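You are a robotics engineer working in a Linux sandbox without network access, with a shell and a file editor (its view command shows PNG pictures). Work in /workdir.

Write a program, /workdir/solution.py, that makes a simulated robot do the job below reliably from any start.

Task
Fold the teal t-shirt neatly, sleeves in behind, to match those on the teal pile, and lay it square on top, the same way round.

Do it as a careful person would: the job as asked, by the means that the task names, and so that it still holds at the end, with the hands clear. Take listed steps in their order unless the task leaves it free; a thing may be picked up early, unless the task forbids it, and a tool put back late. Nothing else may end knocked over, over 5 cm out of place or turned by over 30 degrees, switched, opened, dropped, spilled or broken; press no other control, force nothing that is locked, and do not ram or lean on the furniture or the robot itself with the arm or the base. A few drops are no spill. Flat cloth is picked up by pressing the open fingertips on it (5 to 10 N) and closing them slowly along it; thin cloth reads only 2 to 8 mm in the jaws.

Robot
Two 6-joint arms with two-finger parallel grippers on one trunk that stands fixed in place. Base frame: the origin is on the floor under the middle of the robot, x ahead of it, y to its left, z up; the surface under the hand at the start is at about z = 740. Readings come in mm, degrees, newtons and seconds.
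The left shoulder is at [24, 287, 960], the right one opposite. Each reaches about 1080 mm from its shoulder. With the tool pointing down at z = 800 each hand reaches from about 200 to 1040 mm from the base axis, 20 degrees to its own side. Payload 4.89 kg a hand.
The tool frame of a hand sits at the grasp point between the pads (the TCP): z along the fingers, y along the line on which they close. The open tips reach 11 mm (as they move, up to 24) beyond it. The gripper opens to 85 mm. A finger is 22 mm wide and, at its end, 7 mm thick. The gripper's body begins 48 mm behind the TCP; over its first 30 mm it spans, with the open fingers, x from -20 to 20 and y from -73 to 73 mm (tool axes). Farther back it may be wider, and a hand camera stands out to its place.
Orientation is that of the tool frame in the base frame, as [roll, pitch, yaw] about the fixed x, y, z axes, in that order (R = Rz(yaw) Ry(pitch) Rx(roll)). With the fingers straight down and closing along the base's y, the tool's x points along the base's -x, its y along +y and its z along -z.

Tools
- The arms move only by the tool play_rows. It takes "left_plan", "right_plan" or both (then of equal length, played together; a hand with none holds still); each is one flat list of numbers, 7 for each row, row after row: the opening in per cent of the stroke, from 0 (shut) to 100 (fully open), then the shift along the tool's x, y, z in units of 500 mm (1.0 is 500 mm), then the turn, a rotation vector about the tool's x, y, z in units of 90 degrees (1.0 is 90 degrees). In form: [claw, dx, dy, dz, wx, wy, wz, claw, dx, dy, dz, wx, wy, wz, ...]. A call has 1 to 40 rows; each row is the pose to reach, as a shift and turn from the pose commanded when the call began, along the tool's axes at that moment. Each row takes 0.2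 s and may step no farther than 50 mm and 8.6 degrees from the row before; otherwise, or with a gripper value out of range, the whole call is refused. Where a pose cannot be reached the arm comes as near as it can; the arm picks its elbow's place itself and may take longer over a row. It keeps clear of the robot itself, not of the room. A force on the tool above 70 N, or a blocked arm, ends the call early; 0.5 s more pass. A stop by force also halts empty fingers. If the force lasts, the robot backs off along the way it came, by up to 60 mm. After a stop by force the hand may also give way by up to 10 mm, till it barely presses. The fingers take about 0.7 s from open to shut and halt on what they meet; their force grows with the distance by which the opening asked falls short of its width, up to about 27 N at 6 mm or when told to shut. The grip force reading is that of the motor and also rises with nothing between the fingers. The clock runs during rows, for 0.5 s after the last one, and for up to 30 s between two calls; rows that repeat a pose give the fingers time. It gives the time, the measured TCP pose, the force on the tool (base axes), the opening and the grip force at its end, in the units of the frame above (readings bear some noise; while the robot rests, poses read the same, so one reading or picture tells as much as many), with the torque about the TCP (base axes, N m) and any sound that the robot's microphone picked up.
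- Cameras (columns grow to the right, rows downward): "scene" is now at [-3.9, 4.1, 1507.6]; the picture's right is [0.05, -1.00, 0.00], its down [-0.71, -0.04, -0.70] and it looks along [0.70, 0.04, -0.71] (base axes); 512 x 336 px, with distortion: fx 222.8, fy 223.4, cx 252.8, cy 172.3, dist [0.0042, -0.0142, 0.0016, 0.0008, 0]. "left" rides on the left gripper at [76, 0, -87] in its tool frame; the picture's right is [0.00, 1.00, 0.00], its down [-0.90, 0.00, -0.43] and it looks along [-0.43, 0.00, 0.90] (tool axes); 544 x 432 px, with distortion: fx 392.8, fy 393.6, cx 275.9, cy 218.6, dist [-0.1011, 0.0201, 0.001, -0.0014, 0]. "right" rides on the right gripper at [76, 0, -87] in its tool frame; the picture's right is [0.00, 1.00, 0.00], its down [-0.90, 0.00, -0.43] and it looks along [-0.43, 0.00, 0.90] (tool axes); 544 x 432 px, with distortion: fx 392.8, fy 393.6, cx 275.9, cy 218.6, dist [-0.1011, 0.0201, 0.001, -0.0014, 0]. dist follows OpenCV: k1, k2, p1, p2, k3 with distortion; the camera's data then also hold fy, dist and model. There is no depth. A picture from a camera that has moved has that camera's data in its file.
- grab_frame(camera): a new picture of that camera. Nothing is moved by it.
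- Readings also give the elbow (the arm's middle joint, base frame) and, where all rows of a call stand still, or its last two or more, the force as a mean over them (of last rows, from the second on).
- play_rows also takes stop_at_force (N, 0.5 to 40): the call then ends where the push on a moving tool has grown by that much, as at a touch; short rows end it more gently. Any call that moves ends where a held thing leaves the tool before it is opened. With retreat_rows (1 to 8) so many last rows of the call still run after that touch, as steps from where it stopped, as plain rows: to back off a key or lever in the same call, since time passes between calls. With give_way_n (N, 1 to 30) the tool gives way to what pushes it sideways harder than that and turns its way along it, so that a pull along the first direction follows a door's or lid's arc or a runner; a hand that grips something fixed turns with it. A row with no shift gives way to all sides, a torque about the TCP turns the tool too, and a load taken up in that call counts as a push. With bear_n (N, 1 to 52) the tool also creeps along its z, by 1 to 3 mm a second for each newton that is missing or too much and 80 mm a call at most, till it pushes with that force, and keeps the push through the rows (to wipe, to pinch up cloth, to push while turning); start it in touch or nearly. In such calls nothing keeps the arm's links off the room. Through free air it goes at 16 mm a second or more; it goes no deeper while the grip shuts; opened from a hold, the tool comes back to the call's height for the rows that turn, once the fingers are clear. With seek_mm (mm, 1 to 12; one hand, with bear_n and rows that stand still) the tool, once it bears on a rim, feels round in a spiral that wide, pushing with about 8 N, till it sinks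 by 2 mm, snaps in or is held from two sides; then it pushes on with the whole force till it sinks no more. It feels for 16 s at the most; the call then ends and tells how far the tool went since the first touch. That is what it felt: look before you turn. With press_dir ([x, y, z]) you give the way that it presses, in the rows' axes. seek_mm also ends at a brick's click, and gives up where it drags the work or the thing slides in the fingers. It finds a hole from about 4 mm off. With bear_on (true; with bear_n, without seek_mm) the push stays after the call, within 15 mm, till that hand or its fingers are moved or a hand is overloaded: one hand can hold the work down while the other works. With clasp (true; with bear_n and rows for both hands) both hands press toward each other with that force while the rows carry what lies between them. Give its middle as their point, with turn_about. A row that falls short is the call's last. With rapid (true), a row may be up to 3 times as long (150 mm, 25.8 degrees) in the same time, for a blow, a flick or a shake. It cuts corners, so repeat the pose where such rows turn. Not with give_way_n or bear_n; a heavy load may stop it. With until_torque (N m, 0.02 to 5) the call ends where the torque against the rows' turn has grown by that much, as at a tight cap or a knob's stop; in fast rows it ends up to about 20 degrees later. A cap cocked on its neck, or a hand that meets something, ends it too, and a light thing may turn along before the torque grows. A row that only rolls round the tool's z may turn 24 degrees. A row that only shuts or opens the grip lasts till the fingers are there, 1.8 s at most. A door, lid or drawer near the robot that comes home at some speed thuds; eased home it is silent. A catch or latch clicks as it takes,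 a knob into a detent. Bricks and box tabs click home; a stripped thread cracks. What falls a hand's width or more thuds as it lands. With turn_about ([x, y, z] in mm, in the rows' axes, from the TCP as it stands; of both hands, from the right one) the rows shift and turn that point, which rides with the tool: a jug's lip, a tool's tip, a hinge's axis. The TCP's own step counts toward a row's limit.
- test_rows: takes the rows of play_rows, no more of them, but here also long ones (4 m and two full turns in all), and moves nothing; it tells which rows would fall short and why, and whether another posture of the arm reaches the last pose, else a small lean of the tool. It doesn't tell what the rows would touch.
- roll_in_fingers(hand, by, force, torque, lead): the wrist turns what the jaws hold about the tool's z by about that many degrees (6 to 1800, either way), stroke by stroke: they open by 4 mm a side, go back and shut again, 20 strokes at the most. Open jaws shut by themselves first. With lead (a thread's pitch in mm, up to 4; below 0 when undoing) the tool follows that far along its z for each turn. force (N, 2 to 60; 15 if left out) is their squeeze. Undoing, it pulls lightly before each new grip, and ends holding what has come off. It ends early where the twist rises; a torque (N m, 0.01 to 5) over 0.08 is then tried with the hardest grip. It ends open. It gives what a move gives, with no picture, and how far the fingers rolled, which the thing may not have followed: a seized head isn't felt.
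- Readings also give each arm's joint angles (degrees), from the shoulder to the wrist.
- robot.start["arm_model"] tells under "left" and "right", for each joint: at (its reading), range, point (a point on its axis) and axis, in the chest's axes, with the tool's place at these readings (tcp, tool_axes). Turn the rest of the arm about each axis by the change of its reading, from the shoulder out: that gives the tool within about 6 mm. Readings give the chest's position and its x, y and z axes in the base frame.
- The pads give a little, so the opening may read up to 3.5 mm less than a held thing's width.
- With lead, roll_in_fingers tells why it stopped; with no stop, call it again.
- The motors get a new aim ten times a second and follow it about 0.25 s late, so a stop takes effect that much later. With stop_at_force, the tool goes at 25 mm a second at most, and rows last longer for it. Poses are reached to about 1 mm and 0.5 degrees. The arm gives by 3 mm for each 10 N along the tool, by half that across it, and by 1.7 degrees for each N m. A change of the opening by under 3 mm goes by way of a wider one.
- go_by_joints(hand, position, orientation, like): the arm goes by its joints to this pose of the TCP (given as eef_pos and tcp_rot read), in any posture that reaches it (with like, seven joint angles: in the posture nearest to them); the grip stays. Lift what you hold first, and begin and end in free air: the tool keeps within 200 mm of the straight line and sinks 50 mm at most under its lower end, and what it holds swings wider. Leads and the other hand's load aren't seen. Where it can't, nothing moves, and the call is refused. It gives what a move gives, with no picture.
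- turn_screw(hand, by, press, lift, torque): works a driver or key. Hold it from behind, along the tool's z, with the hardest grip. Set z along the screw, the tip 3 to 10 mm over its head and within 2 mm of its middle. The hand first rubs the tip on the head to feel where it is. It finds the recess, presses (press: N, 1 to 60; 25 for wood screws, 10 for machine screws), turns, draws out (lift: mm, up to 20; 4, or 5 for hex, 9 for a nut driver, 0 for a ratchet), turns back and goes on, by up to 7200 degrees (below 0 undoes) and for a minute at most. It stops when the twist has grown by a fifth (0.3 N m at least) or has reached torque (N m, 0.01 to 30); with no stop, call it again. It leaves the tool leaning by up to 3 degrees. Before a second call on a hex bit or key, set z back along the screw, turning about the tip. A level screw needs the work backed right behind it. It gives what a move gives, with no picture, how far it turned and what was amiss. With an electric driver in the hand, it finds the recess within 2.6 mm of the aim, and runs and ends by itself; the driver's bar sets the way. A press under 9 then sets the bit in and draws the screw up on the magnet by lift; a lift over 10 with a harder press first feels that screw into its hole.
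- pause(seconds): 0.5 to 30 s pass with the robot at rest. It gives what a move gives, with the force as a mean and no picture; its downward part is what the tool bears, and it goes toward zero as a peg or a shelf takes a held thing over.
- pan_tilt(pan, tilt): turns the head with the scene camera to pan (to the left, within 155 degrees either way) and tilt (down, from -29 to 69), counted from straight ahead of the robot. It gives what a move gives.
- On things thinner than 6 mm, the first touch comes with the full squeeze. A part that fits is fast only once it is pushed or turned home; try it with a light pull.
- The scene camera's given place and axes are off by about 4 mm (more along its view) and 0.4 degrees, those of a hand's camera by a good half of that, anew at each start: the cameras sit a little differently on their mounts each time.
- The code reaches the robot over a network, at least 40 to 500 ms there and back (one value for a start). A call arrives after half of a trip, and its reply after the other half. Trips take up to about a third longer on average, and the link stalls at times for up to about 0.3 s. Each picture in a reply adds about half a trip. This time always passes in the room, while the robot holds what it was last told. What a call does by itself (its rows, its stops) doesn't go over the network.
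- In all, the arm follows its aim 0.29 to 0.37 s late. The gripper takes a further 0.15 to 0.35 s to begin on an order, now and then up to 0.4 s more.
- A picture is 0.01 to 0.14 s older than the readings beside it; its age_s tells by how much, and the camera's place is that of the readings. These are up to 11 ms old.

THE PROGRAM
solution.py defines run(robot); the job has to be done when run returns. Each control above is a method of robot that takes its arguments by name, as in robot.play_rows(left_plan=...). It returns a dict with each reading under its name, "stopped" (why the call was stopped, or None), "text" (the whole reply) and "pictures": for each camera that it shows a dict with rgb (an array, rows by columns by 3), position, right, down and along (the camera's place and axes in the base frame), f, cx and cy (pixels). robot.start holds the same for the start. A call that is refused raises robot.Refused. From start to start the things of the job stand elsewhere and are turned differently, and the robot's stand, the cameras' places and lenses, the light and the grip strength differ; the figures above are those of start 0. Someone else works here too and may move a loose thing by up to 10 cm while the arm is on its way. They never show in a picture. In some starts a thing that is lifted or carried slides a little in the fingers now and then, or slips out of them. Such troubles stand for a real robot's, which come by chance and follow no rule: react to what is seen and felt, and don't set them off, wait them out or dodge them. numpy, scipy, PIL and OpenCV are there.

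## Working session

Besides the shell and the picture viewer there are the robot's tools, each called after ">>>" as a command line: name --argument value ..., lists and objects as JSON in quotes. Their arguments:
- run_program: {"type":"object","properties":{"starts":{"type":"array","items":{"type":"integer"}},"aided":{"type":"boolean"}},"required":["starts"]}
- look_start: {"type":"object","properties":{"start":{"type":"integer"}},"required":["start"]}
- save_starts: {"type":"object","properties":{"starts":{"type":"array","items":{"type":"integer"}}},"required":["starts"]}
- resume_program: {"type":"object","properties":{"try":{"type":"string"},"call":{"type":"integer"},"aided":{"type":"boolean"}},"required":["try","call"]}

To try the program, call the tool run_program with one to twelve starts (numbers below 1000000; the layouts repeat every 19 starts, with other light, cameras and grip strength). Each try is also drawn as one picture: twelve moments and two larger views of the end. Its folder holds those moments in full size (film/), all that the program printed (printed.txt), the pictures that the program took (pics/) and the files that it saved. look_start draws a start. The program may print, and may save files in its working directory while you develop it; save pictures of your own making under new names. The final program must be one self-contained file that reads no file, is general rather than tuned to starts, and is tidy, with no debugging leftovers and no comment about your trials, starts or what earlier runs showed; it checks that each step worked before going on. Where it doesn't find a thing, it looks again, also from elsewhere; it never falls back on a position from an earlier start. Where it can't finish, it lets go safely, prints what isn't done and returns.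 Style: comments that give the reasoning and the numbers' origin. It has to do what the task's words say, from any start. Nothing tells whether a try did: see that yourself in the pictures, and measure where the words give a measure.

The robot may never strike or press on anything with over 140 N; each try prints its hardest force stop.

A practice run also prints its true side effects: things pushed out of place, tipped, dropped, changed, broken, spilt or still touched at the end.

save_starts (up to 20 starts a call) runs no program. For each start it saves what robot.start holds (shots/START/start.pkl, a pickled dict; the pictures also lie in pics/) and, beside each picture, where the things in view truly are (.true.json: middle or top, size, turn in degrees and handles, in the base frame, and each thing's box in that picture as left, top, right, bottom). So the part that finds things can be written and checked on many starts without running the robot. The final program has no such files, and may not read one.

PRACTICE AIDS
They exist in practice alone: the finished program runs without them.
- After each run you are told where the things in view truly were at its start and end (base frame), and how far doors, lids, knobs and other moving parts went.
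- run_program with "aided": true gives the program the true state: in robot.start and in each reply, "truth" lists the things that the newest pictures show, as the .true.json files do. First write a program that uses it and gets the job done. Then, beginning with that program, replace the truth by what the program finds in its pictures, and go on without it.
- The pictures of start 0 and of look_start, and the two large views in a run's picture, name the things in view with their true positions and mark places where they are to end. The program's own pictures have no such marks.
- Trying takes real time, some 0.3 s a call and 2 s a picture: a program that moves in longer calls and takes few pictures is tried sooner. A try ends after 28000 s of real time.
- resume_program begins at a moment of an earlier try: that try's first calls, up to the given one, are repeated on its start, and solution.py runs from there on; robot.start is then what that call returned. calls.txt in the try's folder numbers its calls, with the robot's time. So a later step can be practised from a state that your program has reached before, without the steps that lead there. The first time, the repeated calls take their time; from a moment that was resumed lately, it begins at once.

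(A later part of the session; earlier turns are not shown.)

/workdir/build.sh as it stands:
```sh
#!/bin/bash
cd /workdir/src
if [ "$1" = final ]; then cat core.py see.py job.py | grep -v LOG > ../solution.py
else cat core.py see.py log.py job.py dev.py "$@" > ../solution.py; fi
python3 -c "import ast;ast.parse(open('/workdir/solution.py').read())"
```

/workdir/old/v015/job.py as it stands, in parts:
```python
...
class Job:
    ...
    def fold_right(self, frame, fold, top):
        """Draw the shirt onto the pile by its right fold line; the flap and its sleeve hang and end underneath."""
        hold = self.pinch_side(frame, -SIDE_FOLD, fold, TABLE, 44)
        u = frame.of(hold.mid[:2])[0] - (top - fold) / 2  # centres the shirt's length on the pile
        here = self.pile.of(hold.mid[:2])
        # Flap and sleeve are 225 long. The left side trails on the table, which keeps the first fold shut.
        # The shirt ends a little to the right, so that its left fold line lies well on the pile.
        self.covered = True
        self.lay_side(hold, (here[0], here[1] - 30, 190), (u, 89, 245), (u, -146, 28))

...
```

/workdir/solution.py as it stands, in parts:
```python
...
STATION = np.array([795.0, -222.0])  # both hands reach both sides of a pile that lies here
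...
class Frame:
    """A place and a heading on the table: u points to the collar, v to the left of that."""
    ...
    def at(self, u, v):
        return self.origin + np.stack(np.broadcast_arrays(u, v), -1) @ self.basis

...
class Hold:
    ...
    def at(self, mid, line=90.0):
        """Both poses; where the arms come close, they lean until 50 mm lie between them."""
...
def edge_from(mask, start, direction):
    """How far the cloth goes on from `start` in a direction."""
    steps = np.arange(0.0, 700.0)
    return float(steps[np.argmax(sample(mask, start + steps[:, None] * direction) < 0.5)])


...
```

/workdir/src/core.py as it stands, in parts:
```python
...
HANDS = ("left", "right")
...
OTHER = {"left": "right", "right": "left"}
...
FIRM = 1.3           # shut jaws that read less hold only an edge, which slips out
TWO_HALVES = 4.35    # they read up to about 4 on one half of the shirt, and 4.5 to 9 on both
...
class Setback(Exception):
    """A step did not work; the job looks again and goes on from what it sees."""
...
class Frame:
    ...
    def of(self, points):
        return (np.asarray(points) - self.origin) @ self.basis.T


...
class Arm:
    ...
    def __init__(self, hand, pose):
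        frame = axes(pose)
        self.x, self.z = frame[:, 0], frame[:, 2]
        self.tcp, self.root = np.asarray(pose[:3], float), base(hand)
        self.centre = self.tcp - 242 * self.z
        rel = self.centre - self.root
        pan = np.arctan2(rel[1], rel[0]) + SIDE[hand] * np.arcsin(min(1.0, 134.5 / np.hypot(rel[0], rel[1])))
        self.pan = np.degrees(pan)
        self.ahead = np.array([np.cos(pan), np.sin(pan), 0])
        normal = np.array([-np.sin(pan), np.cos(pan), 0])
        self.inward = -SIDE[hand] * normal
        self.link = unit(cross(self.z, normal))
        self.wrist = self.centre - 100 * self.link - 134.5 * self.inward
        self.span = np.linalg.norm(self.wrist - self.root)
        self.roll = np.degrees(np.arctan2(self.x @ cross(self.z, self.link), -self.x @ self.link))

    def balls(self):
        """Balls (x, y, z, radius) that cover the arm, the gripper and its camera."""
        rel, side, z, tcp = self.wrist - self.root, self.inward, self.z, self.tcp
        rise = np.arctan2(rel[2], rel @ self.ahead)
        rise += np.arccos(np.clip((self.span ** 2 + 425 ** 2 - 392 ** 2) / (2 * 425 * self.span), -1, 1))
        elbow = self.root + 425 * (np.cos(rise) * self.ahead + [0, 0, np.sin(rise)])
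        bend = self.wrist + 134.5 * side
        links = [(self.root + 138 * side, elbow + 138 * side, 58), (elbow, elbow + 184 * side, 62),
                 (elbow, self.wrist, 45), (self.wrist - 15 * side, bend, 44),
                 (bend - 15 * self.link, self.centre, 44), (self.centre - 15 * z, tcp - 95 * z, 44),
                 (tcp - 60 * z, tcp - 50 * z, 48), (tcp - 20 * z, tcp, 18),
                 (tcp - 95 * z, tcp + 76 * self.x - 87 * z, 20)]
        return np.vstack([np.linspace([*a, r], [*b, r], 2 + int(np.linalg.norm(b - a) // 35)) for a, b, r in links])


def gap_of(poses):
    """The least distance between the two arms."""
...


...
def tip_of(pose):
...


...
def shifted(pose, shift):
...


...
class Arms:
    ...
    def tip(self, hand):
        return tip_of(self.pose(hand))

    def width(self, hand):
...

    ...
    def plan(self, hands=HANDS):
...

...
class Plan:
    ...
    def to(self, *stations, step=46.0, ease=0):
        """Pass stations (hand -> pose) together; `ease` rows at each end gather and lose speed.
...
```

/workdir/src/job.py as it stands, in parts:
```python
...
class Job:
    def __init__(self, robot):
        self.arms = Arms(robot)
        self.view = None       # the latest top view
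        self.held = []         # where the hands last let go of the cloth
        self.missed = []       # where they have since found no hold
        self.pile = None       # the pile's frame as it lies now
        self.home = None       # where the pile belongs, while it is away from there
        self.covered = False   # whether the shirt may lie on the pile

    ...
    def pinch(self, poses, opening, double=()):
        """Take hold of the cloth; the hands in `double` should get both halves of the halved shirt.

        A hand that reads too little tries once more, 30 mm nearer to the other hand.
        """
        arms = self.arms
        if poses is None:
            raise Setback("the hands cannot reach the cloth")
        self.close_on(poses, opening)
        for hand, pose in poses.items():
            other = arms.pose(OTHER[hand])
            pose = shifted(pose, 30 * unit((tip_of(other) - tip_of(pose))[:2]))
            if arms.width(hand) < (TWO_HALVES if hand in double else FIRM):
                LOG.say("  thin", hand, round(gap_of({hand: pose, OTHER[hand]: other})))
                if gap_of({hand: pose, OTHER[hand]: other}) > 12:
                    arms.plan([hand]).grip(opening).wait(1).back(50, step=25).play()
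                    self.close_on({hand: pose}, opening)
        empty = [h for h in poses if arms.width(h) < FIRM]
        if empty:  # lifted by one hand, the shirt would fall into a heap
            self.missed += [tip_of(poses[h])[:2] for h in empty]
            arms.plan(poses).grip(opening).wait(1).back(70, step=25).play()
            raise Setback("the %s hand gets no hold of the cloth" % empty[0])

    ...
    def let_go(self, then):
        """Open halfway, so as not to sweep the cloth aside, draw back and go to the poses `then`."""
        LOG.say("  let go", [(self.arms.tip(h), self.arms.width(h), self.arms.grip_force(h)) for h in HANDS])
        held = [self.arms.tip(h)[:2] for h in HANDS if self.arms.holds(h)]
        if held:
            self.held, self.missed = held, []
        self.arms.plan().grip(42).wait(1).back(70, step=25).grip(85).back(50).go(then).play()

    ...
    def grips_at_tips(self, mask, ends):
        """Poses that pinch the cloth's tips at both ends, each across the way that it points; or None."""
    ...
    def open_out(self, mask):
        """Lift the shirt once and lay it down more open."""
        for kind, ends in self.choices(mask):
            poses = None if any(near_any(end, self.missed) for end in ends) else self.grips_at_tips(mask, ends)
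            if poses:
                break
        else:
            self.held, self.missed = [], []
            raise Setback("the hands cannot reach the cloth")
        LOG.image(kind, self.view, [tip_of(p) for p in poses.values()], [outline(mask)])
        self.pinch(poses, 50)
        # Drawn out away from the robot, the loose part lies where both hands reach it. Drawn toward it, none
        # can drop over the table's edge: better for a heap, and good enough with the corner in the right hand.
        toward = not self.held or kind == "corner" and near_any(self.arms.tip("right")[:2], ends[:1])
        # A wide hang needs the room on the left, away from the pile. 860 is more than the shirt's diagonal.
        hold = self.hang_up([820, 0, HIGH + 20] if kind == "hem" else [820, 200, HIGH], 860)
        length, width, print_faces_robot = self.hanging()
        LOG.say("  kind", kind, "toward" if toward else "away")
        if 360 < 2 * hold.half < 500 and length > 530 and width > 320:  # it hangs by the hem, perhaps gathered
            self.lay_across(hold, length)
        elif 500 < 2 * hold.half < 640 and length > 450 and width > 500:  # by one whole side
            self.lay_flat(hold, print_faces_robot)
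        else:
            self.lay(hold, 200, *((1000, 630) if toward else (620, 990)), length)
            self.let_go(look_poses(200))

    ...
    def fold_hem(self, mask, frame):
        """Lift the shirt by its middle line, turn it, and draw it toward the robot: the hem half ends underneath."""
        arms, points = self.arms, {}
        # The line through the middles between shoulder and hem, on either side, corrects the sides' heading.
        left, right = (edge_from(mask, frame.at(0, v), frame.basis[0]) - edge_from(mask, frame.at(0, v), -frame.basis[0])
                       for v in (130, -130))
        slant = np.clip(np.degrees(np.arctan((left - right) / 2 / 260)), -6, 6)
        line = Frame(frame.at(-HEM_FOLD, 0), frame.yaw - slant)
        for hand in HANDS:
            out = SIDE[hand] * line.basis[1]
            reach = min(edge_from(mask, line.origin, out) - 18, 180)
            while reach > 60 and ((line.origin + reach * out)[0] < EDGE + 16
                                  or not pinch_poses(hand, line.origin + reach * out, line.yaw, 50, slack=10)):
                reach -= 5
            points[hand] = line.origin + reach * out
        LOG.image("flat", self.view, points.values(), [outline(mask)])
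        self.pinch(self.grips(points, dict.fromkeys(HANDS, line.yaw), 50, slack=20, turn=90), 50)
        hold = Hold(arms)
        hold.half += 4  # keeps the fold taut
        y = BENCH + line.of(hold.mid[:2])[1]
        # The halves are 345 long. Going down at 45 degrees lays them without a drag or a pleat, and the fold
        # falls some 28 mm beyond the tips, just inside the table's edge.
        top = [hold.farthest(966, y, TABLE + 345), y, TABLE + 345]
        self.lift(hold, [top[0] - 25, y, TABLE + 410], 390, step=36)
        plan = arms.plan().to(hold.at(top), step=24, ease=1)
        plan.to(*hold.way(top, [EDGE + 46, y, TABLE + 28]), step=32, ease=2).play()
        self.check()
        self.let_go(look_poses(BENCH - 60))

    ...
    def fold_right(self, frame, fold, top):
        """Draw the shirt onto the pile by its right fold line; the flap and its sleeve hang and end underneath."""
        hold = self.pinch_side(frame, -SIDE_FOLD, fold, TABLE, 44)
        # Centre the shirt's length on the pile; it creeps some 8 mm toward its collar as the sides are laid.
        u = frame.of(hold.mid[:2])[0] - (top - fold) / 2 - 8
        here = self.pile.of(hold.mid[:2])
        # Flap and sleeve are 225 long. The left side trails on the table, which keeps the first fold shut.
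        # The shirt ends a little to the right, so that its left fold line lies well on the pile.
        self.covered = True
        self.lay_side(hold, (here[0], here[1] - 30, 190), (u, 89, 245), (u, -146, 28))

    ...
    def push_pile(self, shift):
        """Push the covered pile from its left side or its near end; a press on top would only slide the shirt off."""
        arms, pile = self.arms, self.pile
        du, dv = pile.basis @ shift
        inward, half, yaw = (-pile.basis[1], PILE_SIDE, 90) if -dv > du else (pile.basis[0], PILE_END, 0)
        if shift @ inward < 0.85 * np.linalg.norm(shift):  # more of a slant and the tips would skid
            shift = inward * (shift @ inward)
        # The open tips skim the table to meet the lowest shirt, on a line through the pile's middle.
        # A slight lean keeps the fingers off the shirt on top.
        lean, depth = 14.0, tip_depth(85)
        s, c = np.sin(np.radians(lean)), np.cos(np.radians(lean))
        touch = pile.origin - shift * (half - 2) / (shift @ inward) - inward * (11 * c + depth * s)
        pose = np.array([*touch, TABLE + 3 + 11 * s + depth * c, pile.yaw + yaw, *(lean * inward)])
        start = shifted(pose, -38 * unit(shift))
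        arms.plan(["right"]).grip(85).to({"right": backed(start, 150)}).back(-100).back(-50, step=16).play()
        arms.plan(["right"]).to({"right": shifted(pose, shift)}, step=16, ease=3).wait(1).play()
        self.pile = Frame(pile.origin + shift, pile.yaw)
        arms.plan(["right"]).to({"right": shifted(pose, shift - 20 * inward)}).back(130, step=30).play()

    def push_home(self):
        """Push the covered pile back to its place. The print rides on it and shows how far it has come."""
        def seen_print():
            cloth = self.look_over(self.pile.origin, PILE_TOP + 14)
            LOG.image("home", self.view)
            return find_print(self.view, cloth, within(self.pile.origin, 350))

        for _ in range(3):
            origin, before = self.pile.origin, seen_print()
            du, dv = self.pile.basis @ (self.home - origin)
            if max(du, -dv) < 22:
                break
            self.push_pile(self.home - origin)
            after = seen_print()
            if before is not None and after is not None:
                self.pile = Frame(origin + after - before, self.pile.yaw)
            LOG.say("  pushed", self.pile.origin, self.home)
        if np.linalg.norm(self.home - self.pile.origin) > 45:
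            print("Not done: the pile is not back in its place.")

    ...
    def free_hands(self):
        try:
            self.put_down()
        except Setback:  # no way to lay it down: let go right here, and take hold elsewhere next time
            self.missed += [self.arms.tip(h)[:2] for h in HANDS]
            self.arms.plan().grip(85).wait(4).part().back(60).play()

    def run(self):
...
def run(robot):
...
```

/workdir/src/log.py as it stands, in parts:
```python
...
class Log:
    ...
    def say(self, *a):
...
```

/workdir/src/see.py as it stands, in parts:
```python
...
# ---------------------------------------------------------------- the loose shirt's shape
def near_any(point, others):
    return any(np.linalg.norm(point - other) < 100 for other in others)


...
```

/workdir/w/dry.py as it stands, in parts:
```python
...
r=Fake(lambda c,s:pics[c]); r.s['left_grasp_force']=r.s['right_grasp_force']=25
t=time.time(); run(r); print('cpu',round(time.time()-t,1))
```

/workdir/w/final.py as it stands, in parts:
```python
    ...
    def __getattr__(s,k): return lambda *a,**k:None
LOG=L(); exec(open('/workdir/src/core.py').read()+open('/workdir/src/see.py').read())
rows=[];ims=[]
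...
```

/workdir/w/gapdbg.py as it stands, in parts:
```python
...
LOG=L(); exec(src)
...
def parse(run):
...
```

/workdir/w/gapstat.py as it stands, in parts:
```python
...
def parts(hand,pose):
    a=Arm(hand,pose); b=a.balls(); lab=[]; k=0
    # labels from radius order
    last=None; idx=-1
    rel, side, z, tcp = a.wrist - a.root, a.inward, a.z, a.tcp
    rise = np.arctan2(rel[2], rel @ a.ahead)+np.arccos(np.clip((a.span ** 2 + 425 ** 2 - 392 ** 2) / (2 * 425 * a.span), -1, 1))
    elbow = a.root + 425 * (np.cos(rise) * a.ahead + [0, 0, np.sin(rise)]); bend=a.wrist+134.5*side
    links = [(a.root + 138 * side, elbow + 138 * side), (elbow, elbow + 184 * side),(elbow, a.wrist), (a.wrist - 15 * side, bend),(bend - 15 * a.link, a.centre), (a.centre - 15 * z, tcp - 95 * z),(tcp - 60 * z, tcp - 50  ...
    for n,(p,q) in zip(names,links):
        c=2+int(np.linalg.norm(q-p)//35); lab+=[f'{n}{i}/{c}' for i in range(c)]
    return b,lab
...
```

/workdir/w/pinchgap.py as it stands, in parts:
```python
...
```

View /workdir/w/a.png

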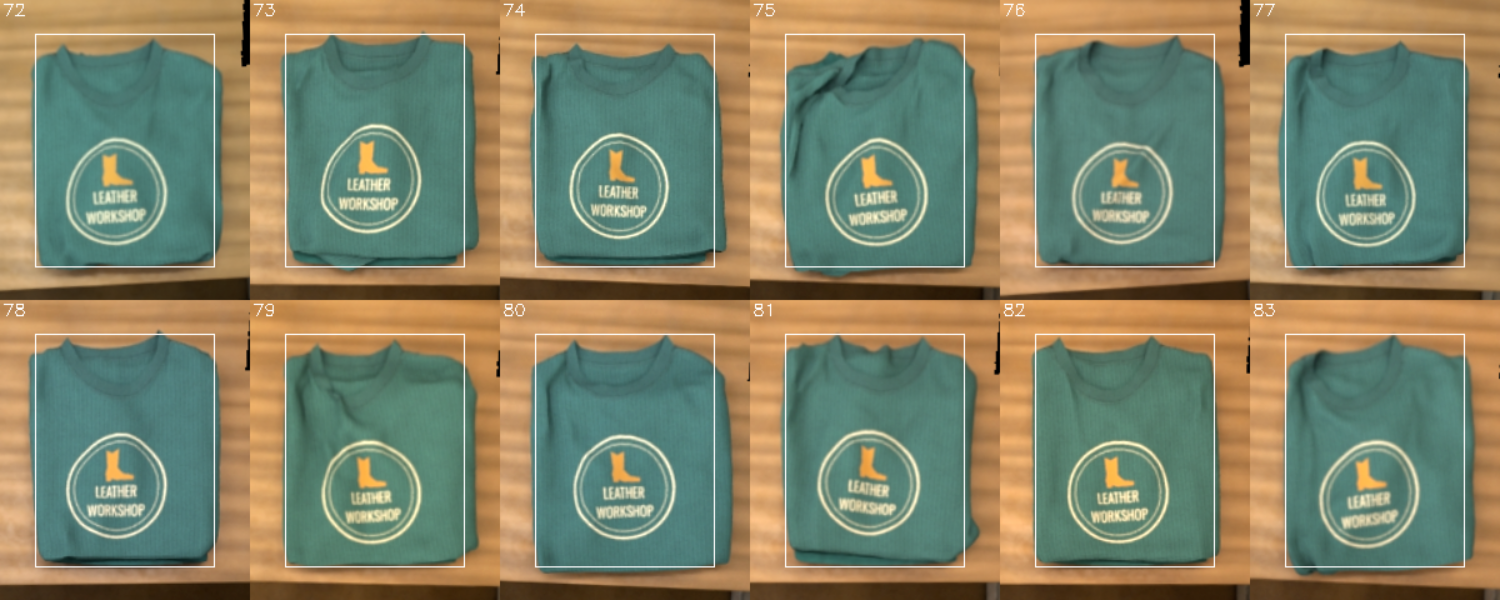

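```bash
cd /workdir; mkdir -p old/v016; cp src/{core,see,job}.py old/v016/; python3 - <<'E'
def sub(f,a,b):
    s=open(f).read(); assert s.count(a)==1,(f,a,s.count(a)); open(f,'w').write(s.replace(a,b))
C,S,J='src/core.py','src/see.py','src/job.py'
sub(C,"self.x, self.z = frame[:, 0], frame[:, 2]","self.x, self.y, self.z = frame.T")
sub(C,"""                 (tcp - 95 * z, tcp + 76 * self.x - 87 * z, 20)]""","""                 (tcp - 60 * z - 48 * self.y, tcp - 60 * z + 48 * self.y, 26),
                 (tcp - 95 * z, tcp + 76 * self.x - 87 * z, 20)]""")
sub(J,'''        # Centre the shirt's length on the pile; it creeps some 8 mm toward its collar as the sides are laid.
        u = frame.of(hold.mid[:2])[0] - (top - fold) / 2 - 8
''','''        u = frame.of(hold.mid[:2])[0] - (top - fold) / 2  # centres the shirt's length on the pile
''')
sub(J,"self.missed = []       # where they have since found no hold","self.tried = []        # the pairs of places where they have since tried to take it")
sub(J,"            self.missed += [tip_of(poses[h])[:2] for h in empty]\n","")
sub(J,"self.held, self.missed = held, []","self.held, self.tried = held, []")
sub(J,'''            poses = None if any(near_any(end, self.missed) for end in ends) else self.grips_at_tips(mask, ends)
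            if poses:
                break
        else:
            self.held, self.missed = [], []
            raise Setback("the hands cannot reach the cloth")
''','''            failed = any(all(near_any(end, pair, 30) for end in ends) for pair in self.tried)
            poses = None if failed else self.grips_at_tips(mask, ends)
            if poses:
                break
        else:
            self.held, self.tried = [], []
            raise Setback("the hands cannot reach the cloth")
        self.tried.append(ends)
''')
sub(S,'''def near_any(point, others):
    return any(np.linalg.norm(point - other) < 100 for other in others)''','''def near_any(point, others, radius=100):
    return any(np.linalg.norm(point - other) < radius for other in others)''')
sub(J,'''let go right here, and take hold elsewhere next time
            self.missed += [self.arms.tip(h)[:2] for h in HANDS]
''','''let go right here
''')
sub(J,'''        A hand that reads too little tries once more, 30 mm nearer to the other hand.''','''        A hand that reads too little tries again 30 mm nearer to the other hand; for both halves, twice.''')
sub(J,'''            if arms.width(hand) < (TWO_HALVES if hand in double else FIRM):
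                LOG.say("  thin", hand, round(gap_of({hand: pose, OTHER[hand]: other})))
                if gap_of({hand: pose, OTHER[hand]: other}) > 12:
                    arms.plan([hand])''','''            for least in [TWO_HALVES] * 2 if hand in double else [FIRM]:
                if arms.width(hand) < least and gap_of({hand: pose, OTHER[hand]: other}) > 12:
                    LOG.say("  thin", hand, round(gap_of({hand: pose, OTHER[hand]: other})))
                    arms.plan([hand])''')
sub(J,'''            shift = inward * (shift @ inward)
''','''            shift = inward * (shift @ inward)
        skid = 0.2 * (shift - inward * (shift @ inward))  # even so the pile lags by a fifth of the slant
''')
sub(J,"shift * (half - 2) / (shift @ inward)","shift * (half + 3) / (shift @ inward)")
sub(J,'''.to({"right": shifted(pose, shift)}, step=16, ease=3)''','''.to({"right": shifted(pose, shift + skid)}, step=16, ease=3)''')
sub(J,"shifted(pose, shift - 20 * inward)","shifted(pose, shift + skid - 20 * inward)")
sub(J,"if max(du, -dv) < 22:","if max(du, -dv) < 16:")
E
sed -i 's/,(tcp - 95 \* z, tcp + 76 \* a.x - 87 \* z)\]/,(tcp-60*z-48*a.y,tcp-60*z+48*a.y),(tcp - 95 * z, tcp + 76 * a.x - 87 * z)]/; s/,.fing.,.cam.\]/,"fing","knuck","cam"]/' w/gapstat.py; ./build.sh; python3 w/gapstat.py; python3 w/pinchgap.py; grep -n missed src/*.py
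```

```text
(-3, 'w33/6', 'w20/5', '015_start61', 45, 'MEET')
(-5, 'w34/6', 'w20/5', '015_start61', 46, 'MEET')
(-4, 'w34/6', 'w20/5', '015_start61', 47, 'MEET')
(-9, 'w34/6', 'w20/5', '015_start61', 48, 'MEET')
(-10, 'w34/6', 'w20/5', '015_start61', 49, 'MEET')
(-2, 'elbow6/7', 'w30/6', '015_start66', 103, 'MEET')
(4, 'elbow6/7', 'w30/6', '015_start66', 104, 'MEET')
(6, 'elbow6/7', 'w30/6', '015_start66', 105, 'MEET')
(3, 'elbow6/7', 'w30/6', '015_start66', 106, 'MEET')
(9, 'elbow6/7', 'w30/6', '015_start66', 107, 'MEET')
(4, 'knuck0/4', 'w20/5', '016_start74', 50, 'MEET')
(26, 'w34/6', 'w20/5', '016_start74', 58, 'MEET')
(0, 'knuck0/4', 'w20/5', '016_start74', 66, 'MEET')
(3, 'knuck0/4', 'w20/5', '016_start74', 74, 'MEET')
('knuck', 'knuck') 6 [25, 25, 29, 39, 43, 43]
('elbow', 'w2') 61 [-3, 20, 21, 31, 32, 33, 33, 37, 38, 40, 40, 40, 41, 42]
('w3', 'elbow') 2 [54, 54]
('elbow', 'w3') 7 [43, 43, 45, 46, 48, 49, 50]
('knuck', 'w1') 2 [52, 54]
('w2', 'w2') 72 [21, 22, 23, 23, 23, 23, 23, 24, 24, 25, 25, 26, 26, 28]
('knuck', 'w2') 5 [36, 37, 46, 48, 51]
('fore', 'w3') 3 [45, 45, 46]
('w3', 'w2') 130 [22, 23, 24, 26, 27, 28, 28, 28, 29, 30, 30, 32, 32, 33]
('w2', 'elbow') 24 [21, 23, 24, 25, 26, 28, 29, 30, 30, 31, 32, 32, 32, 35]
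('elbow', 'w1') 3 [43, 46, 47]
013_start46 [(70, ['left', 'right'], 23, 1)]
013_start47 [(69, ['left', 'right'], 23, 1)]
014_start48 [(70, ['left', 'right'], 22, 1)]
014_start55 [(71, ['left', 'right'], 23, 1)]
014_start57 [(70, ['left', 'right'], 22, 1)]
015_start61 [(44, ['left', 'right'], 28, None)]
015_start62 [(84, ['left', 'right'], 23, 1)]
015_start64 [(68, ['left', 'right'], 22, 1)]
015_start65 [(98, ['right'], 21, 1)]
015_start66 [(102, ['left', 'right'], -8, None)]
016_start74 [(49, ['left', 'right'], 6, None), (57, ['left', 'right'], 14, 1), (65, ['left', 'right'], 4, None), (73, ['left', 'right'], 4, None), (81, ['left', 'right'], 24, 1), (126, ['right'], 23, 1)]
016_start75 [(84, ['right'], 22, 1)]
```

```bash
cd /workdir; for k in 0 1 2; do python3 w/dry.py $k; grep -E 'SETBACK|Trace|Error|\] end' /tmp/dry_start$k/log.txt | cut -c1-150; done; cat w/dry2.py | head -40; ./build.sh final; python3 -m pyflakes solution.py 2>&1 | head; grep -c "" solution.py; grep -n "LOG\|open(\|pickle" solution.py; awk 'length>120{print FILENAME": "FNR": "length}' solution.py
```

```text
cpu 3.3
[69 t=238 r=4] end
cpu 3.4
[69 t=241 r=4] end
cpu 3.3
[69 t=237 r=4] end
import sys
src=open('/workdir/w/dry.py').read().replace("t=time.time(); run(r); print('cpu',round(time.time()-t,1))","")
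exec(src)
TWO_HALVES=9
if len(sys.argv)>2:
    job=Job(r); job.pile=Frame(STATION if sys.argv[3]=='s' else home,0); hand=sys.argv[2]
    job.arms.plan().to(look_poses(100)).play()
    job.arms.plan().grip(0,[hand]).to({'left':nearest_pose('left',[820,500,1360],60),'right':nearest_pose('right',[820,-100,1360],-40)}).play()
    job.arms.holds=lambda h:h==hand
    LOG.say('put_down'); job.put_down(); LOG.say(job.held)
else: run(r)
python3.13: No module named pyflakes
1280
solution.py: 1064: 121
```

```bash
cd /workdir; sed -n 1062,1066p solution.py; python3 - <<'E'
def sub(f,a,b):
    s=open(f).read(); assert s.count(a)==1,(f,a,s.count(a)); open(f,'w').write(s.replace(a,b))
sub('src/job.py','''        left, right = (edge_from(mask, frame.at(0, v), frame.basis[0]) - edge_from(mask, frame.at(0, v), -frame.basis[0])
                       for v in (130, -130))''','''        left, right = (sum(s * edge_from(mask, frame.at(0, v), s * frame.basis[0]) for s in (1, -1))
                       for v in (130, -130))''')
E
./build.sh; python3 w/dry.py 1; tail -1 /tmp/dry_start1/log.txt
cat > w/dry3.py <<'E'
# the final build on the stand-in, with the fallback in free_hands and take_off exercised
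import sys
src=open('/workdir/w/dry.py').read().replace("t=time.time(); run(r); print('cpu',round(time.time()-t,1))","")
class _L:
    calls=0
    def say(s,*a): pass
LOG=_L(); exec(src); run(r); print('t',r.s['time'])
job=Job(r); job.pile=Frame(STATION,0)
def no(): raise Setback('x')
job.put_down=no; job.free_hands(); print(job.arms.poses())
E
./build.sh final; python3 w/dry3.py 1; python3 - <<'E'
import ast,re
src=open('/workdir/solution.py').read(); tree=ast.parse(src)
names=[n.name for n in ast.walk(tree) if isinstance(n,(ast.FunctionDef,ast.ClassDef))]+[t.id for n in tree.body if isinstance(n,ast.Assign) for tt in n.targets for t in ast.walk(tt) if isinstance(t,ast.Name)]
print('unused:',[n for n in names if len(re.findall(r'\b'+n+r'\b',src))<2])
for fn in ast.walk(tree):
    if isinstance(fn,ast.FunctionDef):
        st={n.id for n in ast.walk(fn) if isinstance(n,ast.Name) and isinstance(n.ctx,ast.Store)}|{a.arg for a in fn.args.args}; ld={n.id for n in ast.walk(fn) if isinstance(n,ast.Name) and isinstance(n.ctx,ast.Load)}
        if st-ld-{'_','self'}: print(fn.name,st-ld)
E
awk 'length>120{print FNR": "length}' solution.py; cp solution.py w/sol_017.py
```

```text
        arms, points = self.arms, {}
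        # The line through the middles between shoulder and hem, on either side, corrects the sides' heading.
        left, right = (edge_from(mask, frame.at(0, v), frame.basis[0]) - edge_from(mask, frame.at(0, v), -frame.basis[0])
                       for v in (130, -130))
        slant = np.clip(np.degrees(np.arctan((left - right) / 2 / 260)), -6, 6)
cpu 2.7
[69 t=241 r=3] end
t 241.19999999999987
unused: []
Traceback (most recent call last):
  File "<string>", line 1247, in free_hands
  File "/workdir/w/dry3.py", line 9, in no
    def no(): raise Setback('x')
              ^^^^^^^^^^^^^^^^^^
Setback: x

During handling of the above exception, another exception occurred:

Traceback (most recent call last):
  File "/workdir/w/dry3.py", line 10, in <module>
    job.put_down=no; job.free_hands(); print(job.arms.poses())
                     ~~~~~~~~~~~~~~^^
  File "<string>", line 1249, in free_hands
  File "<string>", line 402, in play
Setback: the left hand fell short
```

```bash
cd /workdir; sed -i 's/^job=Job(r); /job=Job(r); job.arms.now=dict(r.s); /' w/dry3.py; python3 w/dry3.py 1; cmp solution.py w/sol_017.py && echo same
```

```text
t 241.19999999999987
{'left': array([ 6.70000000e+02,  2.40000000e+02,  1.32000000e+03,  0.00000000e+00,
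       -1.05233784e-37, -8.59299058e-22]), 'right': array([ 6.84834578e+02, -5.64004599e+02,  1.32000000e+03,  0.00000000e+00,
       -1.05233784e-37, -8.59299058e-22])}
same
```

>>> run_program --starts '[84,85,86,87,88,89,90,91,92,93,94,95]'

```text
start 84: the program ran to its end; ended at 256 s after 98 calls; force stops 0; side effects: none; picture: runs/017_start84/film.png
truly, at the start (base frame, mm): teal t-shirt middle [774.0, -16.0, 761.0], its own corners (two of the hem, then the upper outer ends) [[646.0, -148.0, 742.0], [683.0, -196.0, 742.0], [859.0, -23.0, 786.0], [715.0, -63.0, 767.0]], the middle of its top edge [776.0, 159.0, 767.0], 24% lying open
truly, at the end (base frame, mm): teal t-shirt middle [837.0, -513.0, 792.0], its own corners (two of the hem, then the upper outer ends) [[967.0, -506.0, 781.0], [994.0, -588.0, 781.0], [860.0, -495.0, 780.0], [896.0, -515.0, 785.0]], the middle of its top edge [1007.0, -494.0, 783.0], 29% lying open

start 85: the program ran to its end; ended at 241 s after 96 calls; force stops 0; side effects: none; picture: runs/017_start85/film.png
truly, at the start (base frame, mm): teal t-shirt middle [776.0, -53.0, 761.0], its own corners (two of the hem, then the upper outer ends) [[658.0, -195.0, 742.0], [698.0, -240.0, 742.0], [861.0, -54.0, 786.0], [721.0, -105.0, 767.0]], the middle of its top edge [765.0, 120.0, 767.0], 24% lying open; folded teal t-shirt middle [841.0, -479.0, 769.0], turned -89.0 degrees; folded teal t-shirt middle [859.0, -487.0, 749.0], turned -92.0 degrees
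truly, at the end (base frame, mm): teal t-shirt middle [818.0, -498.0, 792.0], its own corners (two of the hem, then the upper outer ends) [[964.0, -484.0, 781.0], [960.0, -546.0, 781.0], [874.0, -496.0, 780.0], [888.0, -513.0, 799.0]], the middle of its top edge [1006.0, -475.0, 781.0], 30% lying open

start 86: the program ran to its end; ended at 255 s after 94 calls; force stops 0; side effects: none; picture: runs/017_start86/film.png
truly, at the start (base frame, mm): teal t-shirt middle [813.0, -34.0, 761.0], its own corners (two of the hem, then the upper outer ends) [[747.0, -206.0, 742.0], [800.0, -235.0, 742.0], [894.0, -7.0, 786.0], [778.0, -100.0, 767.0]], the middle of its top edge [746.0, 127.0, 767.0], 24% lying open
truly, at the end (base frame, mm): teal t-shirt middle [832.0, -483.0, 792.0], its own corners (two of the hem, then the upper outer ends) [[963.0, -425.0, 781.0], [927.0, -524.0, 786.0], [878.0, -469.0, 780.0], [911.0, -486.0, 782.0]], the middle of its top edge [1028.0, -485.0, 774.0], 31% lying open

start 87: the program ran to its end; ended at 242 s after 93 calls; force stops 0; side effects: none; picture: runs/017_start87/film.png
truly, at the start (base frame, mm): teal t-shirt middle [785.0, -76.0, 761.0], its own corners (two of the hem, then the upper outer ends) [[677.0, -226.0, 742.0], [721.0, -268.0, 742.0], [870.0, -71.0, 786.0], [734.0, -132.0, 767.0]], the middle of its top edge [761.0, 97.0, 767.0], 24% lying open
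truly, at the end (base frame, mm): teal t-shirt middle [868.0, -556.0, 784.0], its own corners (two of the hem, then the upper outer ends) [[1012.0, -516.0, 781.0], [1000.0, -671.0, 766.0], [955.0, -579.0, 780.0], [934.0, -468.0, 800.0]], the middle of its top edge [1048.0, -519.0, 781.0], 31% lying open
Not done: a move was stopped: stopped in row 4 (right hand): the held thing left the tool; the commanded pose is now the measured one.

start 88: the program ran to its end; ended at 250 s after 91 calls; force stops 0; side effects: none; picture: runs/017_start88/film.png
truly, at the start (base frame, mm): teal t-shirt middle [859.0, -134.0, 761.0], its own corners (two of the hem, then the upper outer ends) [[750.0, -283.0, 742.0], [793.0, -325.0, 742.0], [945.0, -130.0, 786.0], [808.0, -189.0, 767.0]], the middle of its top edge [838.0, 39.0, 767.0], 24% lying open
truly, at the end (base frame, mm): teal t-shirt middle [837.0, -569.0, 793.0], its own corners (two of the hem, then the upper outer ends) [[968.0, -565.0, 781.0], [974.0, -645.0, 789.0], [916.0, -555.0, 786.0], [871.0, -594.0, 790.0]], the middle of its top edge [1034.0, -539.0, 781.0], 30% lying open

start 89: the program ran to its end; ended at 265 s after 106 calls; force stops 0; side effects: none; picture: runs/017_start89/film.png
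truly, at the start (base frame, mm): teal t-shirt middle [859.0, -30.0, 761.0], its own corners (two of the hem, then the upper outer ends) [[743.0, -174.0, 742.0], [784.0, -218.0, 742.0], [945.0, -30.0, 786.0], [805.0, -83.0, 767.0]], the middle of its top edge [846.0, 143.0, 767.0], 24% lying open; folded teal t-shirt middle [889.0, -475.0, 769.0], turned -89.0 degrees; folded teal t-shirt middle [907.0, -481.0, 749.0], turned -91.0 degrees
truly, at the end (base frame, mm): teal t-shirt middle [891.0, -447.0, 789.0], its own corners (two of the hem, then the upper outer ends) [[1023.0, -419.0, 782.0], [1010.0, -564.0, 793.0], [964.0, -456.0, 780.0], [953.0, -316.0, 791.0]], the middle of its top edge [1069.0, -436.0, 782.0], 30% lying open

start 90: the program ran to its end; ended at 631 s after 440 calls; force stops 0; side effects: shop tee on the floor; picture: runs/017_start90/film.png
truly, at the start (base frame, mm): teal t-shirt middle [802.0, -149.0, 761.0], its own corners (two of the hem, then the upper outer ends) [[719.0, -314.0, 742.0], [768.0, -348.0, 742.0], [886.0, -131.0, 786.0], [760.0, -212.0, 767.0]], the middle of its top edge [752.0, 18.0, 767.0], 24% lying open; folded teal t-shirt middle [831.0, -580.0, 769.0], turned -85.0 degrees; folded teal t-shirt middle [848.0, -582.0, 749.0], turned -88.0 degrees
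truly, at the end (base frame, mm): teal t-shirt middle [532.0, 299.0, 33.0], its own corners (two of the hem, then the upper outer ends) [[467.0, 194.0, 2.0], [421.0, 91.0, 2.0], [535.0, 346.0, 22.0], [539.0, 261.0, 1.0]], the middle of its top edge [633.0, 297.0, 4.0], 18% lying open
Starting over: the shoulders are not in view.
Starting over: the shirt is not in view.
Starting over: the shirt is not in view.
Starting over: the shirt is not in view.
Starting over: the shirt is not in view.
Starting over: the shirt is not in view.
Starting over: the shirt is not in view.
Starting over: the shirt is not in view.
Starting over: the shirt is not in view.
Starting over: the shirt is not in view.
Starting over: the shirt is not in view.
Starting over: the shirt is not in view.
Starting over: the shirt is not in view.
Starting over: the shirt is not in view.
Starting over: the shirt is not in view.
Starting over: the shirt is not in view.
Starting over: the shirt is not in view.
Starting over: the shirt is not in view.
Starting over: the shirt is not in view.
Starting over: the shirt is not in view.
Starting over: the shirt is not in view.
Not done: the shirt is not in view.

start 91: the program ran to its end; ended at 274 s after 92 calls; force stops 0; side effects: none; picture: runs/017_start91/film.png
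truly, at the start (base frame, mm): teal t-shirt middle [806.0, -31.0, 761.0], its own corners (two of the hem, then the upper outer ends) [[724.0, -196.0, 742.0], [774.0, -230.0, 742.0], [890.0, -12.0, 786.0], [765.0, -94.0, 767.0]], the middle of its top edge [755.0, 135.0, 767.0], 24% lying open; folded teal t-shirt middle [864.0, -470.0, 769.0], turned -93.0 degrees
truly, at the end (base frame, mm): teal t-shirt middle [858.0, -471.0, 792.0], its own corners (two of the hem, then the upper outer ends) [[1004.0, -445.0, 781.0], [960.0, -534.0, 781.0], [899.0, -447.0, 780.0], [949.0, -478.0, 789.0]], the middle of its top edge [1042.0, -478.0, 780.0], 30% lying open; folded teal t-shirt middle [859.0, -460.0, 769.0], turned -93.0 degrees; folded teal t-shirt middle [875.0, -462.0, 749.0], turned -95.0 degrees
Not done: a move was stopped: stopped in row 3 (right hand): the held thing left the tool; the commanded pose is now the measured one.

start 92: the program ran to its end; ended at 297 s after 99 calls; force stops 0; side effects: none; picture: runs/017_start92/film.png
truly, at the start (base frame, mm): teal t-shirt middle [767.0, -61.0, 761.0], its own corners (two of the hem, then the upper outer ends) [[673.0, -219.0, 742.0], [720.0, -257.0, 742.0], [852.0, -48.0, 786.0], [721.0, -121.0, 767.0]], the middle of its top edge [729.0, 109.0, 767.0], 24% lying open; folded teal t-shirt middle [795.0, -537.0, 769.0], turned -90.0 degrees
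truly, at the end (base frame, mm): teal t-shirt middle [804.0, -550.0, 791.0], its own corners (two of the hem, then the upper outer ends) [[955.0, -513.0, 781.0], [919.0, -596.0, 781.0], [817.0, -534.0, 780.0], [882.0, -560.0, 787.0]], the middle of its top edge [984.0, -556.0, 779.0], 29% lying open

start 93: the program ran to its end; ended at 251 s after 92 calls; force stops 0; side effects: none; picture: runs/017_start93/film.png
truly, at the start (base frame, mm): teal t-shirt middle [869.0, -128.0, 761.0], its own corners (two of the hem, then the upper outer ends) [[741.0, -260.0, 742.0], [778.0, -308.0, 742.0], [954.0, -135.0, 786.0], [810.0, -175.0, 767.0]], the middle of its top edge [871.0, 47.0, 767.0], 24% lying open; folded teal t-shirt middle [799.0, -585.0, 769.0], turned -88.0 degrees; folded teal t-shirt middle [817.0, -590.0, 749.0], turned -91.0 degrees
truly, at the end (base frame, mm): teal t-shirt middle [787.0, -593.0, 791.0], its own corners (two of the hem, then the upper outer ends) [[932.0, -552.0, 781.0], [913.0, -671.0, 785.0], [879.0, -568.0, 780.0], [814.0, -603.0, 784.0]], the middle of its top edge [972.0, -545.0, 781.0], 31% lying open

start 94: the program ran to its end; ended at 249 s after 97 calls; force stops 0; side effects: none; picture: runs/017_start94/film.png
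truly, at the start (base frame, mm): teal t-shirt middle [863.0, -32.0, 761.0], its own corners (two of the hem, then the upper outer ends) [[751.0, -179.0, 742.0], [794.0, -222.0, 742.0], [949.0, -29.0, 786.0], [811.0, -86.0, 767.0]], the middle of its top edge [845.0, 141.0, 767.0], 24% lying open
truly, at the end (base frame, mm): teal t-shirt middle [827.0, -489.0, 792.0], its own corners (two of the hem, then the upper outer ends) [[968.0, -425.0, 781.0], [946.0, -578.0, 786.0], [909.0, -496.0, 780.0], [872.0, -493.0, 784.0]], the middle of its top edge [1013.0, -459.0, 781.0], 31% lying open

start 95: the program ran to its end; ended at 260 s after 95 calls; force stops 0; side effects: none; picture: runs/017_start95/film.png
truly, at the start (base frame, mm): teal t-shirt middle [858.0, -53.0, 761.0], its own corners (two of the hem, then the upper outer ends) [[750.0, -203.0, 742.0], [793.0, -244.0, 742.0], [943.0, -48.0, 786.0], [806.0, -109.0, 767.0]], the middle of its top edge [834.0, 120.0, 767.0], 24% lying open
truly, at the end (base frame, mm): teal t-shirt middle [841.0, -484.0, 791.0], its own corners (two of the hem, then the upper outer ends) [[982.0, -456.0, 781.0], [980.0, -559.0, 781.0], [882.0, -473.0, 783.0], [890.0, -461.0, 780.0]], the middle of its top edge [1025.0, -486.0, 780.0], 30% lying open
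```

```bash
cd /workdir; ls runs/017_start90 ; ls runs/017_start90/pics | head -30 | tr '\n' ' '; echo; head -48 runs/017_start90/calls.txt | cut -c1-150; tail -14 runs/017_start87/calls.txt | cut -c1-200; tail -14 runs/017_start91/calls.txt | cut -c1-200
```

```text
calls.txt
film
film.png
pics
printed.txt
solution.py
000_left.json 000_left.png 000_right.json 000_right.png 000_scene.json 000_scene.png 003_right.json 003_right.png 006_left.json 006_left.png 007_right.json 007_right.png 008_scene.json 008_scene.png 015_scene.json 015_scene.png 020_left.json 020_left.png 021_right.json 021_right.png 022_scene.json 022_scene.png 029_scene.json 029_scene.png 033_left.json 033_left.png 034_right.json 034_right.png 035_scene.json 035_scene.png 
1 1.2 s pan_tilt
2 3.3 s play_rows
3 3.5 s grab_frame
4 5.6 s play_rows
5 5.8 s grab_frame
6 6.0 s grab_frame
7 6.3 s grab_frame
8 10.6 s play_rows
9 15.3 s play_rows
10 19.9 s play_rows
11 23.0 s play_rows
12 23.1 s grab_frame
13 28.9 s play_rows
14 34.1 s play_rows
15 34.3 s grab_frame
16 34.6 s grab_frame
17 34.8 s grab_frame
18 39.0 s play_rows
19 43.6 s play_rows
20 47.9 s play_rows
21 51.4 s play_rows
22 51.6 s grab_frame
23 57.2 s play_rows
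24 61.8 s play_rows
25 62.0 s grab_frame
26 62.2 s grab_frame
27 62.5 s grab_frame
28 67.2 s play_rows
29 71.8 s play_rows
30 73.6 s play_rows
31 78.1 s play_rows
32 81.2 s play_rows
33 81.4 s grab_frame
34 87.6 s play_rows
35 92.2 s play_rows
36 92.4 s grab_frame
37 92.7 s grab_frame
38 96.3 s play_rows
39 101.0 s play_rows
40 105.6 s play_rows
41 110.7 s play_rows
42 113.9 s play_rows
43 114.1 s grab_frame
44 118.5 s play_rows
45 118.6 s grab_frame
46 118.9 s grab_frame
47 119.1 s grab_frame
48 122.1 s play_rows
80 203.7 s play_rows
81 208.9 s play_rows
82 211.2 s play_rows
83 214.7 s play_rows
84 218.3 s play_rows
85 222.8 s play_rows
86 223.8 s play_rows
87 223.8 s grab_frame
88 224.9 s play_rows
89 225.0 s grab_frame
90 229.6 s play_rows
91 235.8 s play_rows
92 237.1 s play_rows
93 242.2 s play_rows
79 235.0 s play_rows
80 240.0 s play_rows
81 243.5 s play_rows
82 247.4 s play_rows
83 252.2 s play_rows
84 253.5 s play_rows
85 254.0 s grab_frame
86 255.6 s play_rows
87 256.0 s grab_frame
88 261.2 s play_rows
89 266.9 s play_rows
90 268.4 s play_rows
91 270.5 s play_rows
92 273.5 s play_rows
```

View /workdir/runs/017_start90/film.png

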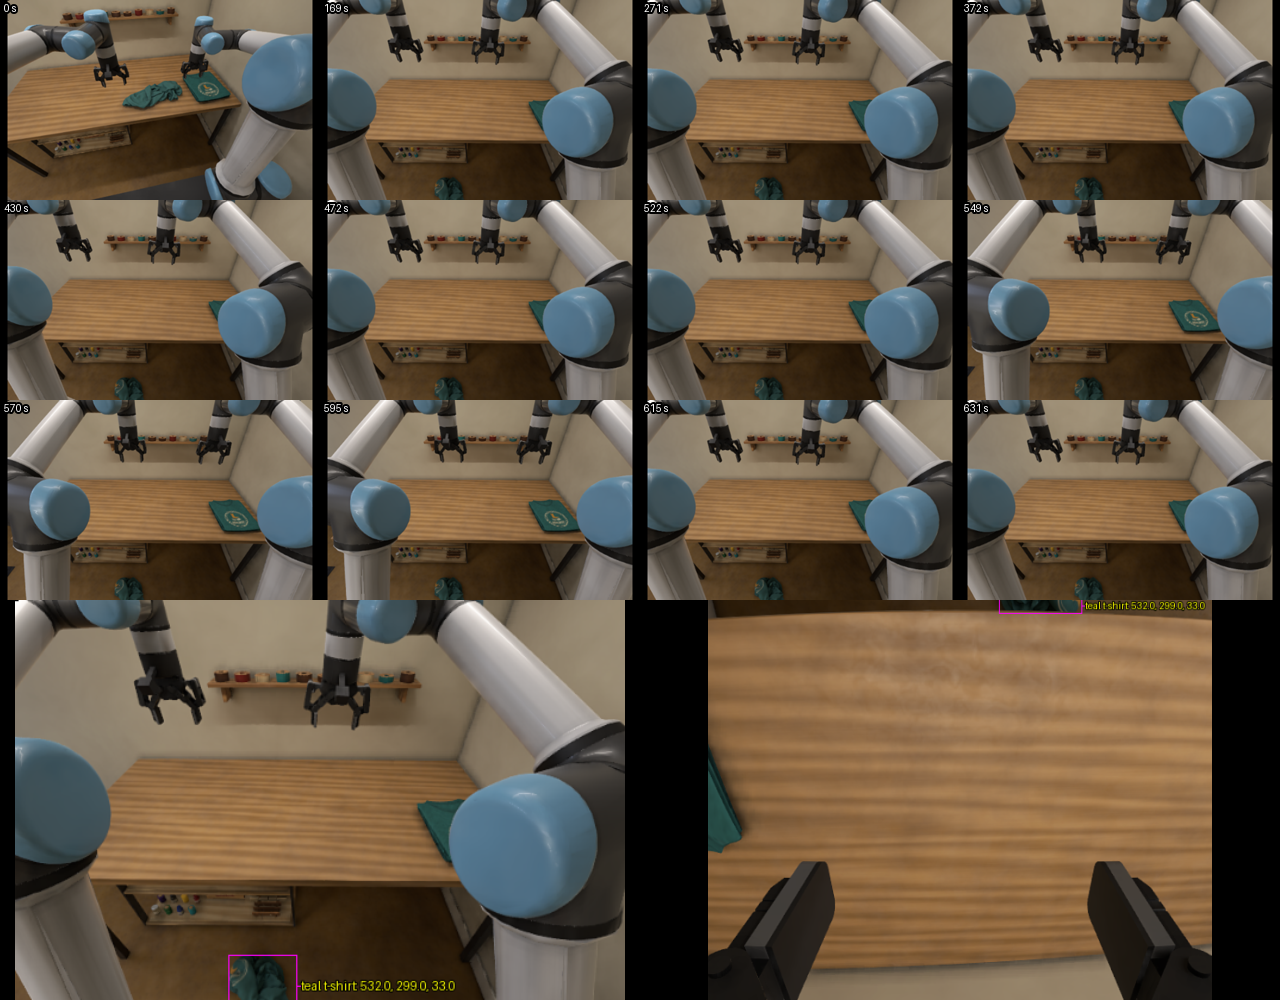

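```bash
cd /workdir; sed -n 44,70p runs/017_start90/calls.txt | tr '\n' ';'; echo; ls runs/017_start90/pics | grep png | sed -n 14,34p | tr '\n' ' '; cat > w/picsheet.py <<'E'
import sys,glob,cv2,numpy as np,re
run=sys.argv[1]; a,b=int(sys.argv[2]),int(sys.argv[3]); pat=sys.argv[4]; per=int(sys.argv[5]); W=int(sys.argv[6])
ims=[]
for f in sorted(glob.glob(f'/workdir/runs/{run}/pics/*.png'))[a:b]:
    if not re.search(pat,f.split('/')[-1]): continue
    im=cv2.imread(f)
    if 'scene' not in f: im=im[::-1,::-1]
    im=cv2.resize(im,(W,int(W*im.shape[0]/im.shape[1]))); o=np.zeros((int(W*.8),W,3),'u1'); o[:im.shape[0]]=cv2.convertScaleAbs(im,alpha=115/im.mean())
    cv2.putText(o,f.split('/')[-1],(2,12),0,.45,(255,255,255),1); ims.append(o)
while len(ims)%per: ims.append(ims[0]*0)
cv2.imwrite('/workdir/w/a.png',np.vstack([np.hstack(ims[i:i+per]) for i in range(0,len(ims),per)]))
E
python3 w/picsheet.py 017_start90 11 27 . 4 390
```

```text
44 118.5 s play_rows;45 118.6 s grab_frame;46 118.9 s grab_frame;47 119.1 s grab_frame;48 122.1 s play_rows;49 122.3 s grab_frame;50 122.5 s grab_frame;51 122.8 s grab_frame;52 126.0 s play_rows;53 126.2 s grab_frame;54 126.4 s grab_frame;55 126.7 s grab_frame;56 130.0 s play_rows;57 130.2 s grab_frame;58 130.5 s grab_frame;59 130.7 s grab_frame;60 136.1 s play_rows;61 139.4 s play_rows;62 139.6 s grab_frame;63 143.9 s play_rows;64 144.1 s grab_frame;65 144.3 s grab_frame;66 144.6 s grab_frame;67 147.5 s play_rows;68 147.7 s grab_frame;69 148.0 s grab_frame;70 148.3 s grab_frame;
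034_right.png 035_scene.png 043_scene.png 047_right.png 048_scene.png 056_right.png 059_left.png 060_right.png 061_scene.png 063_left.png 064_right.png 065_scene.png 067_left.png 068_right.png 069_scene.png 071_left.png 072_right.png 073_scene.png 077_right.png 079_left.png 080_right.png 
```

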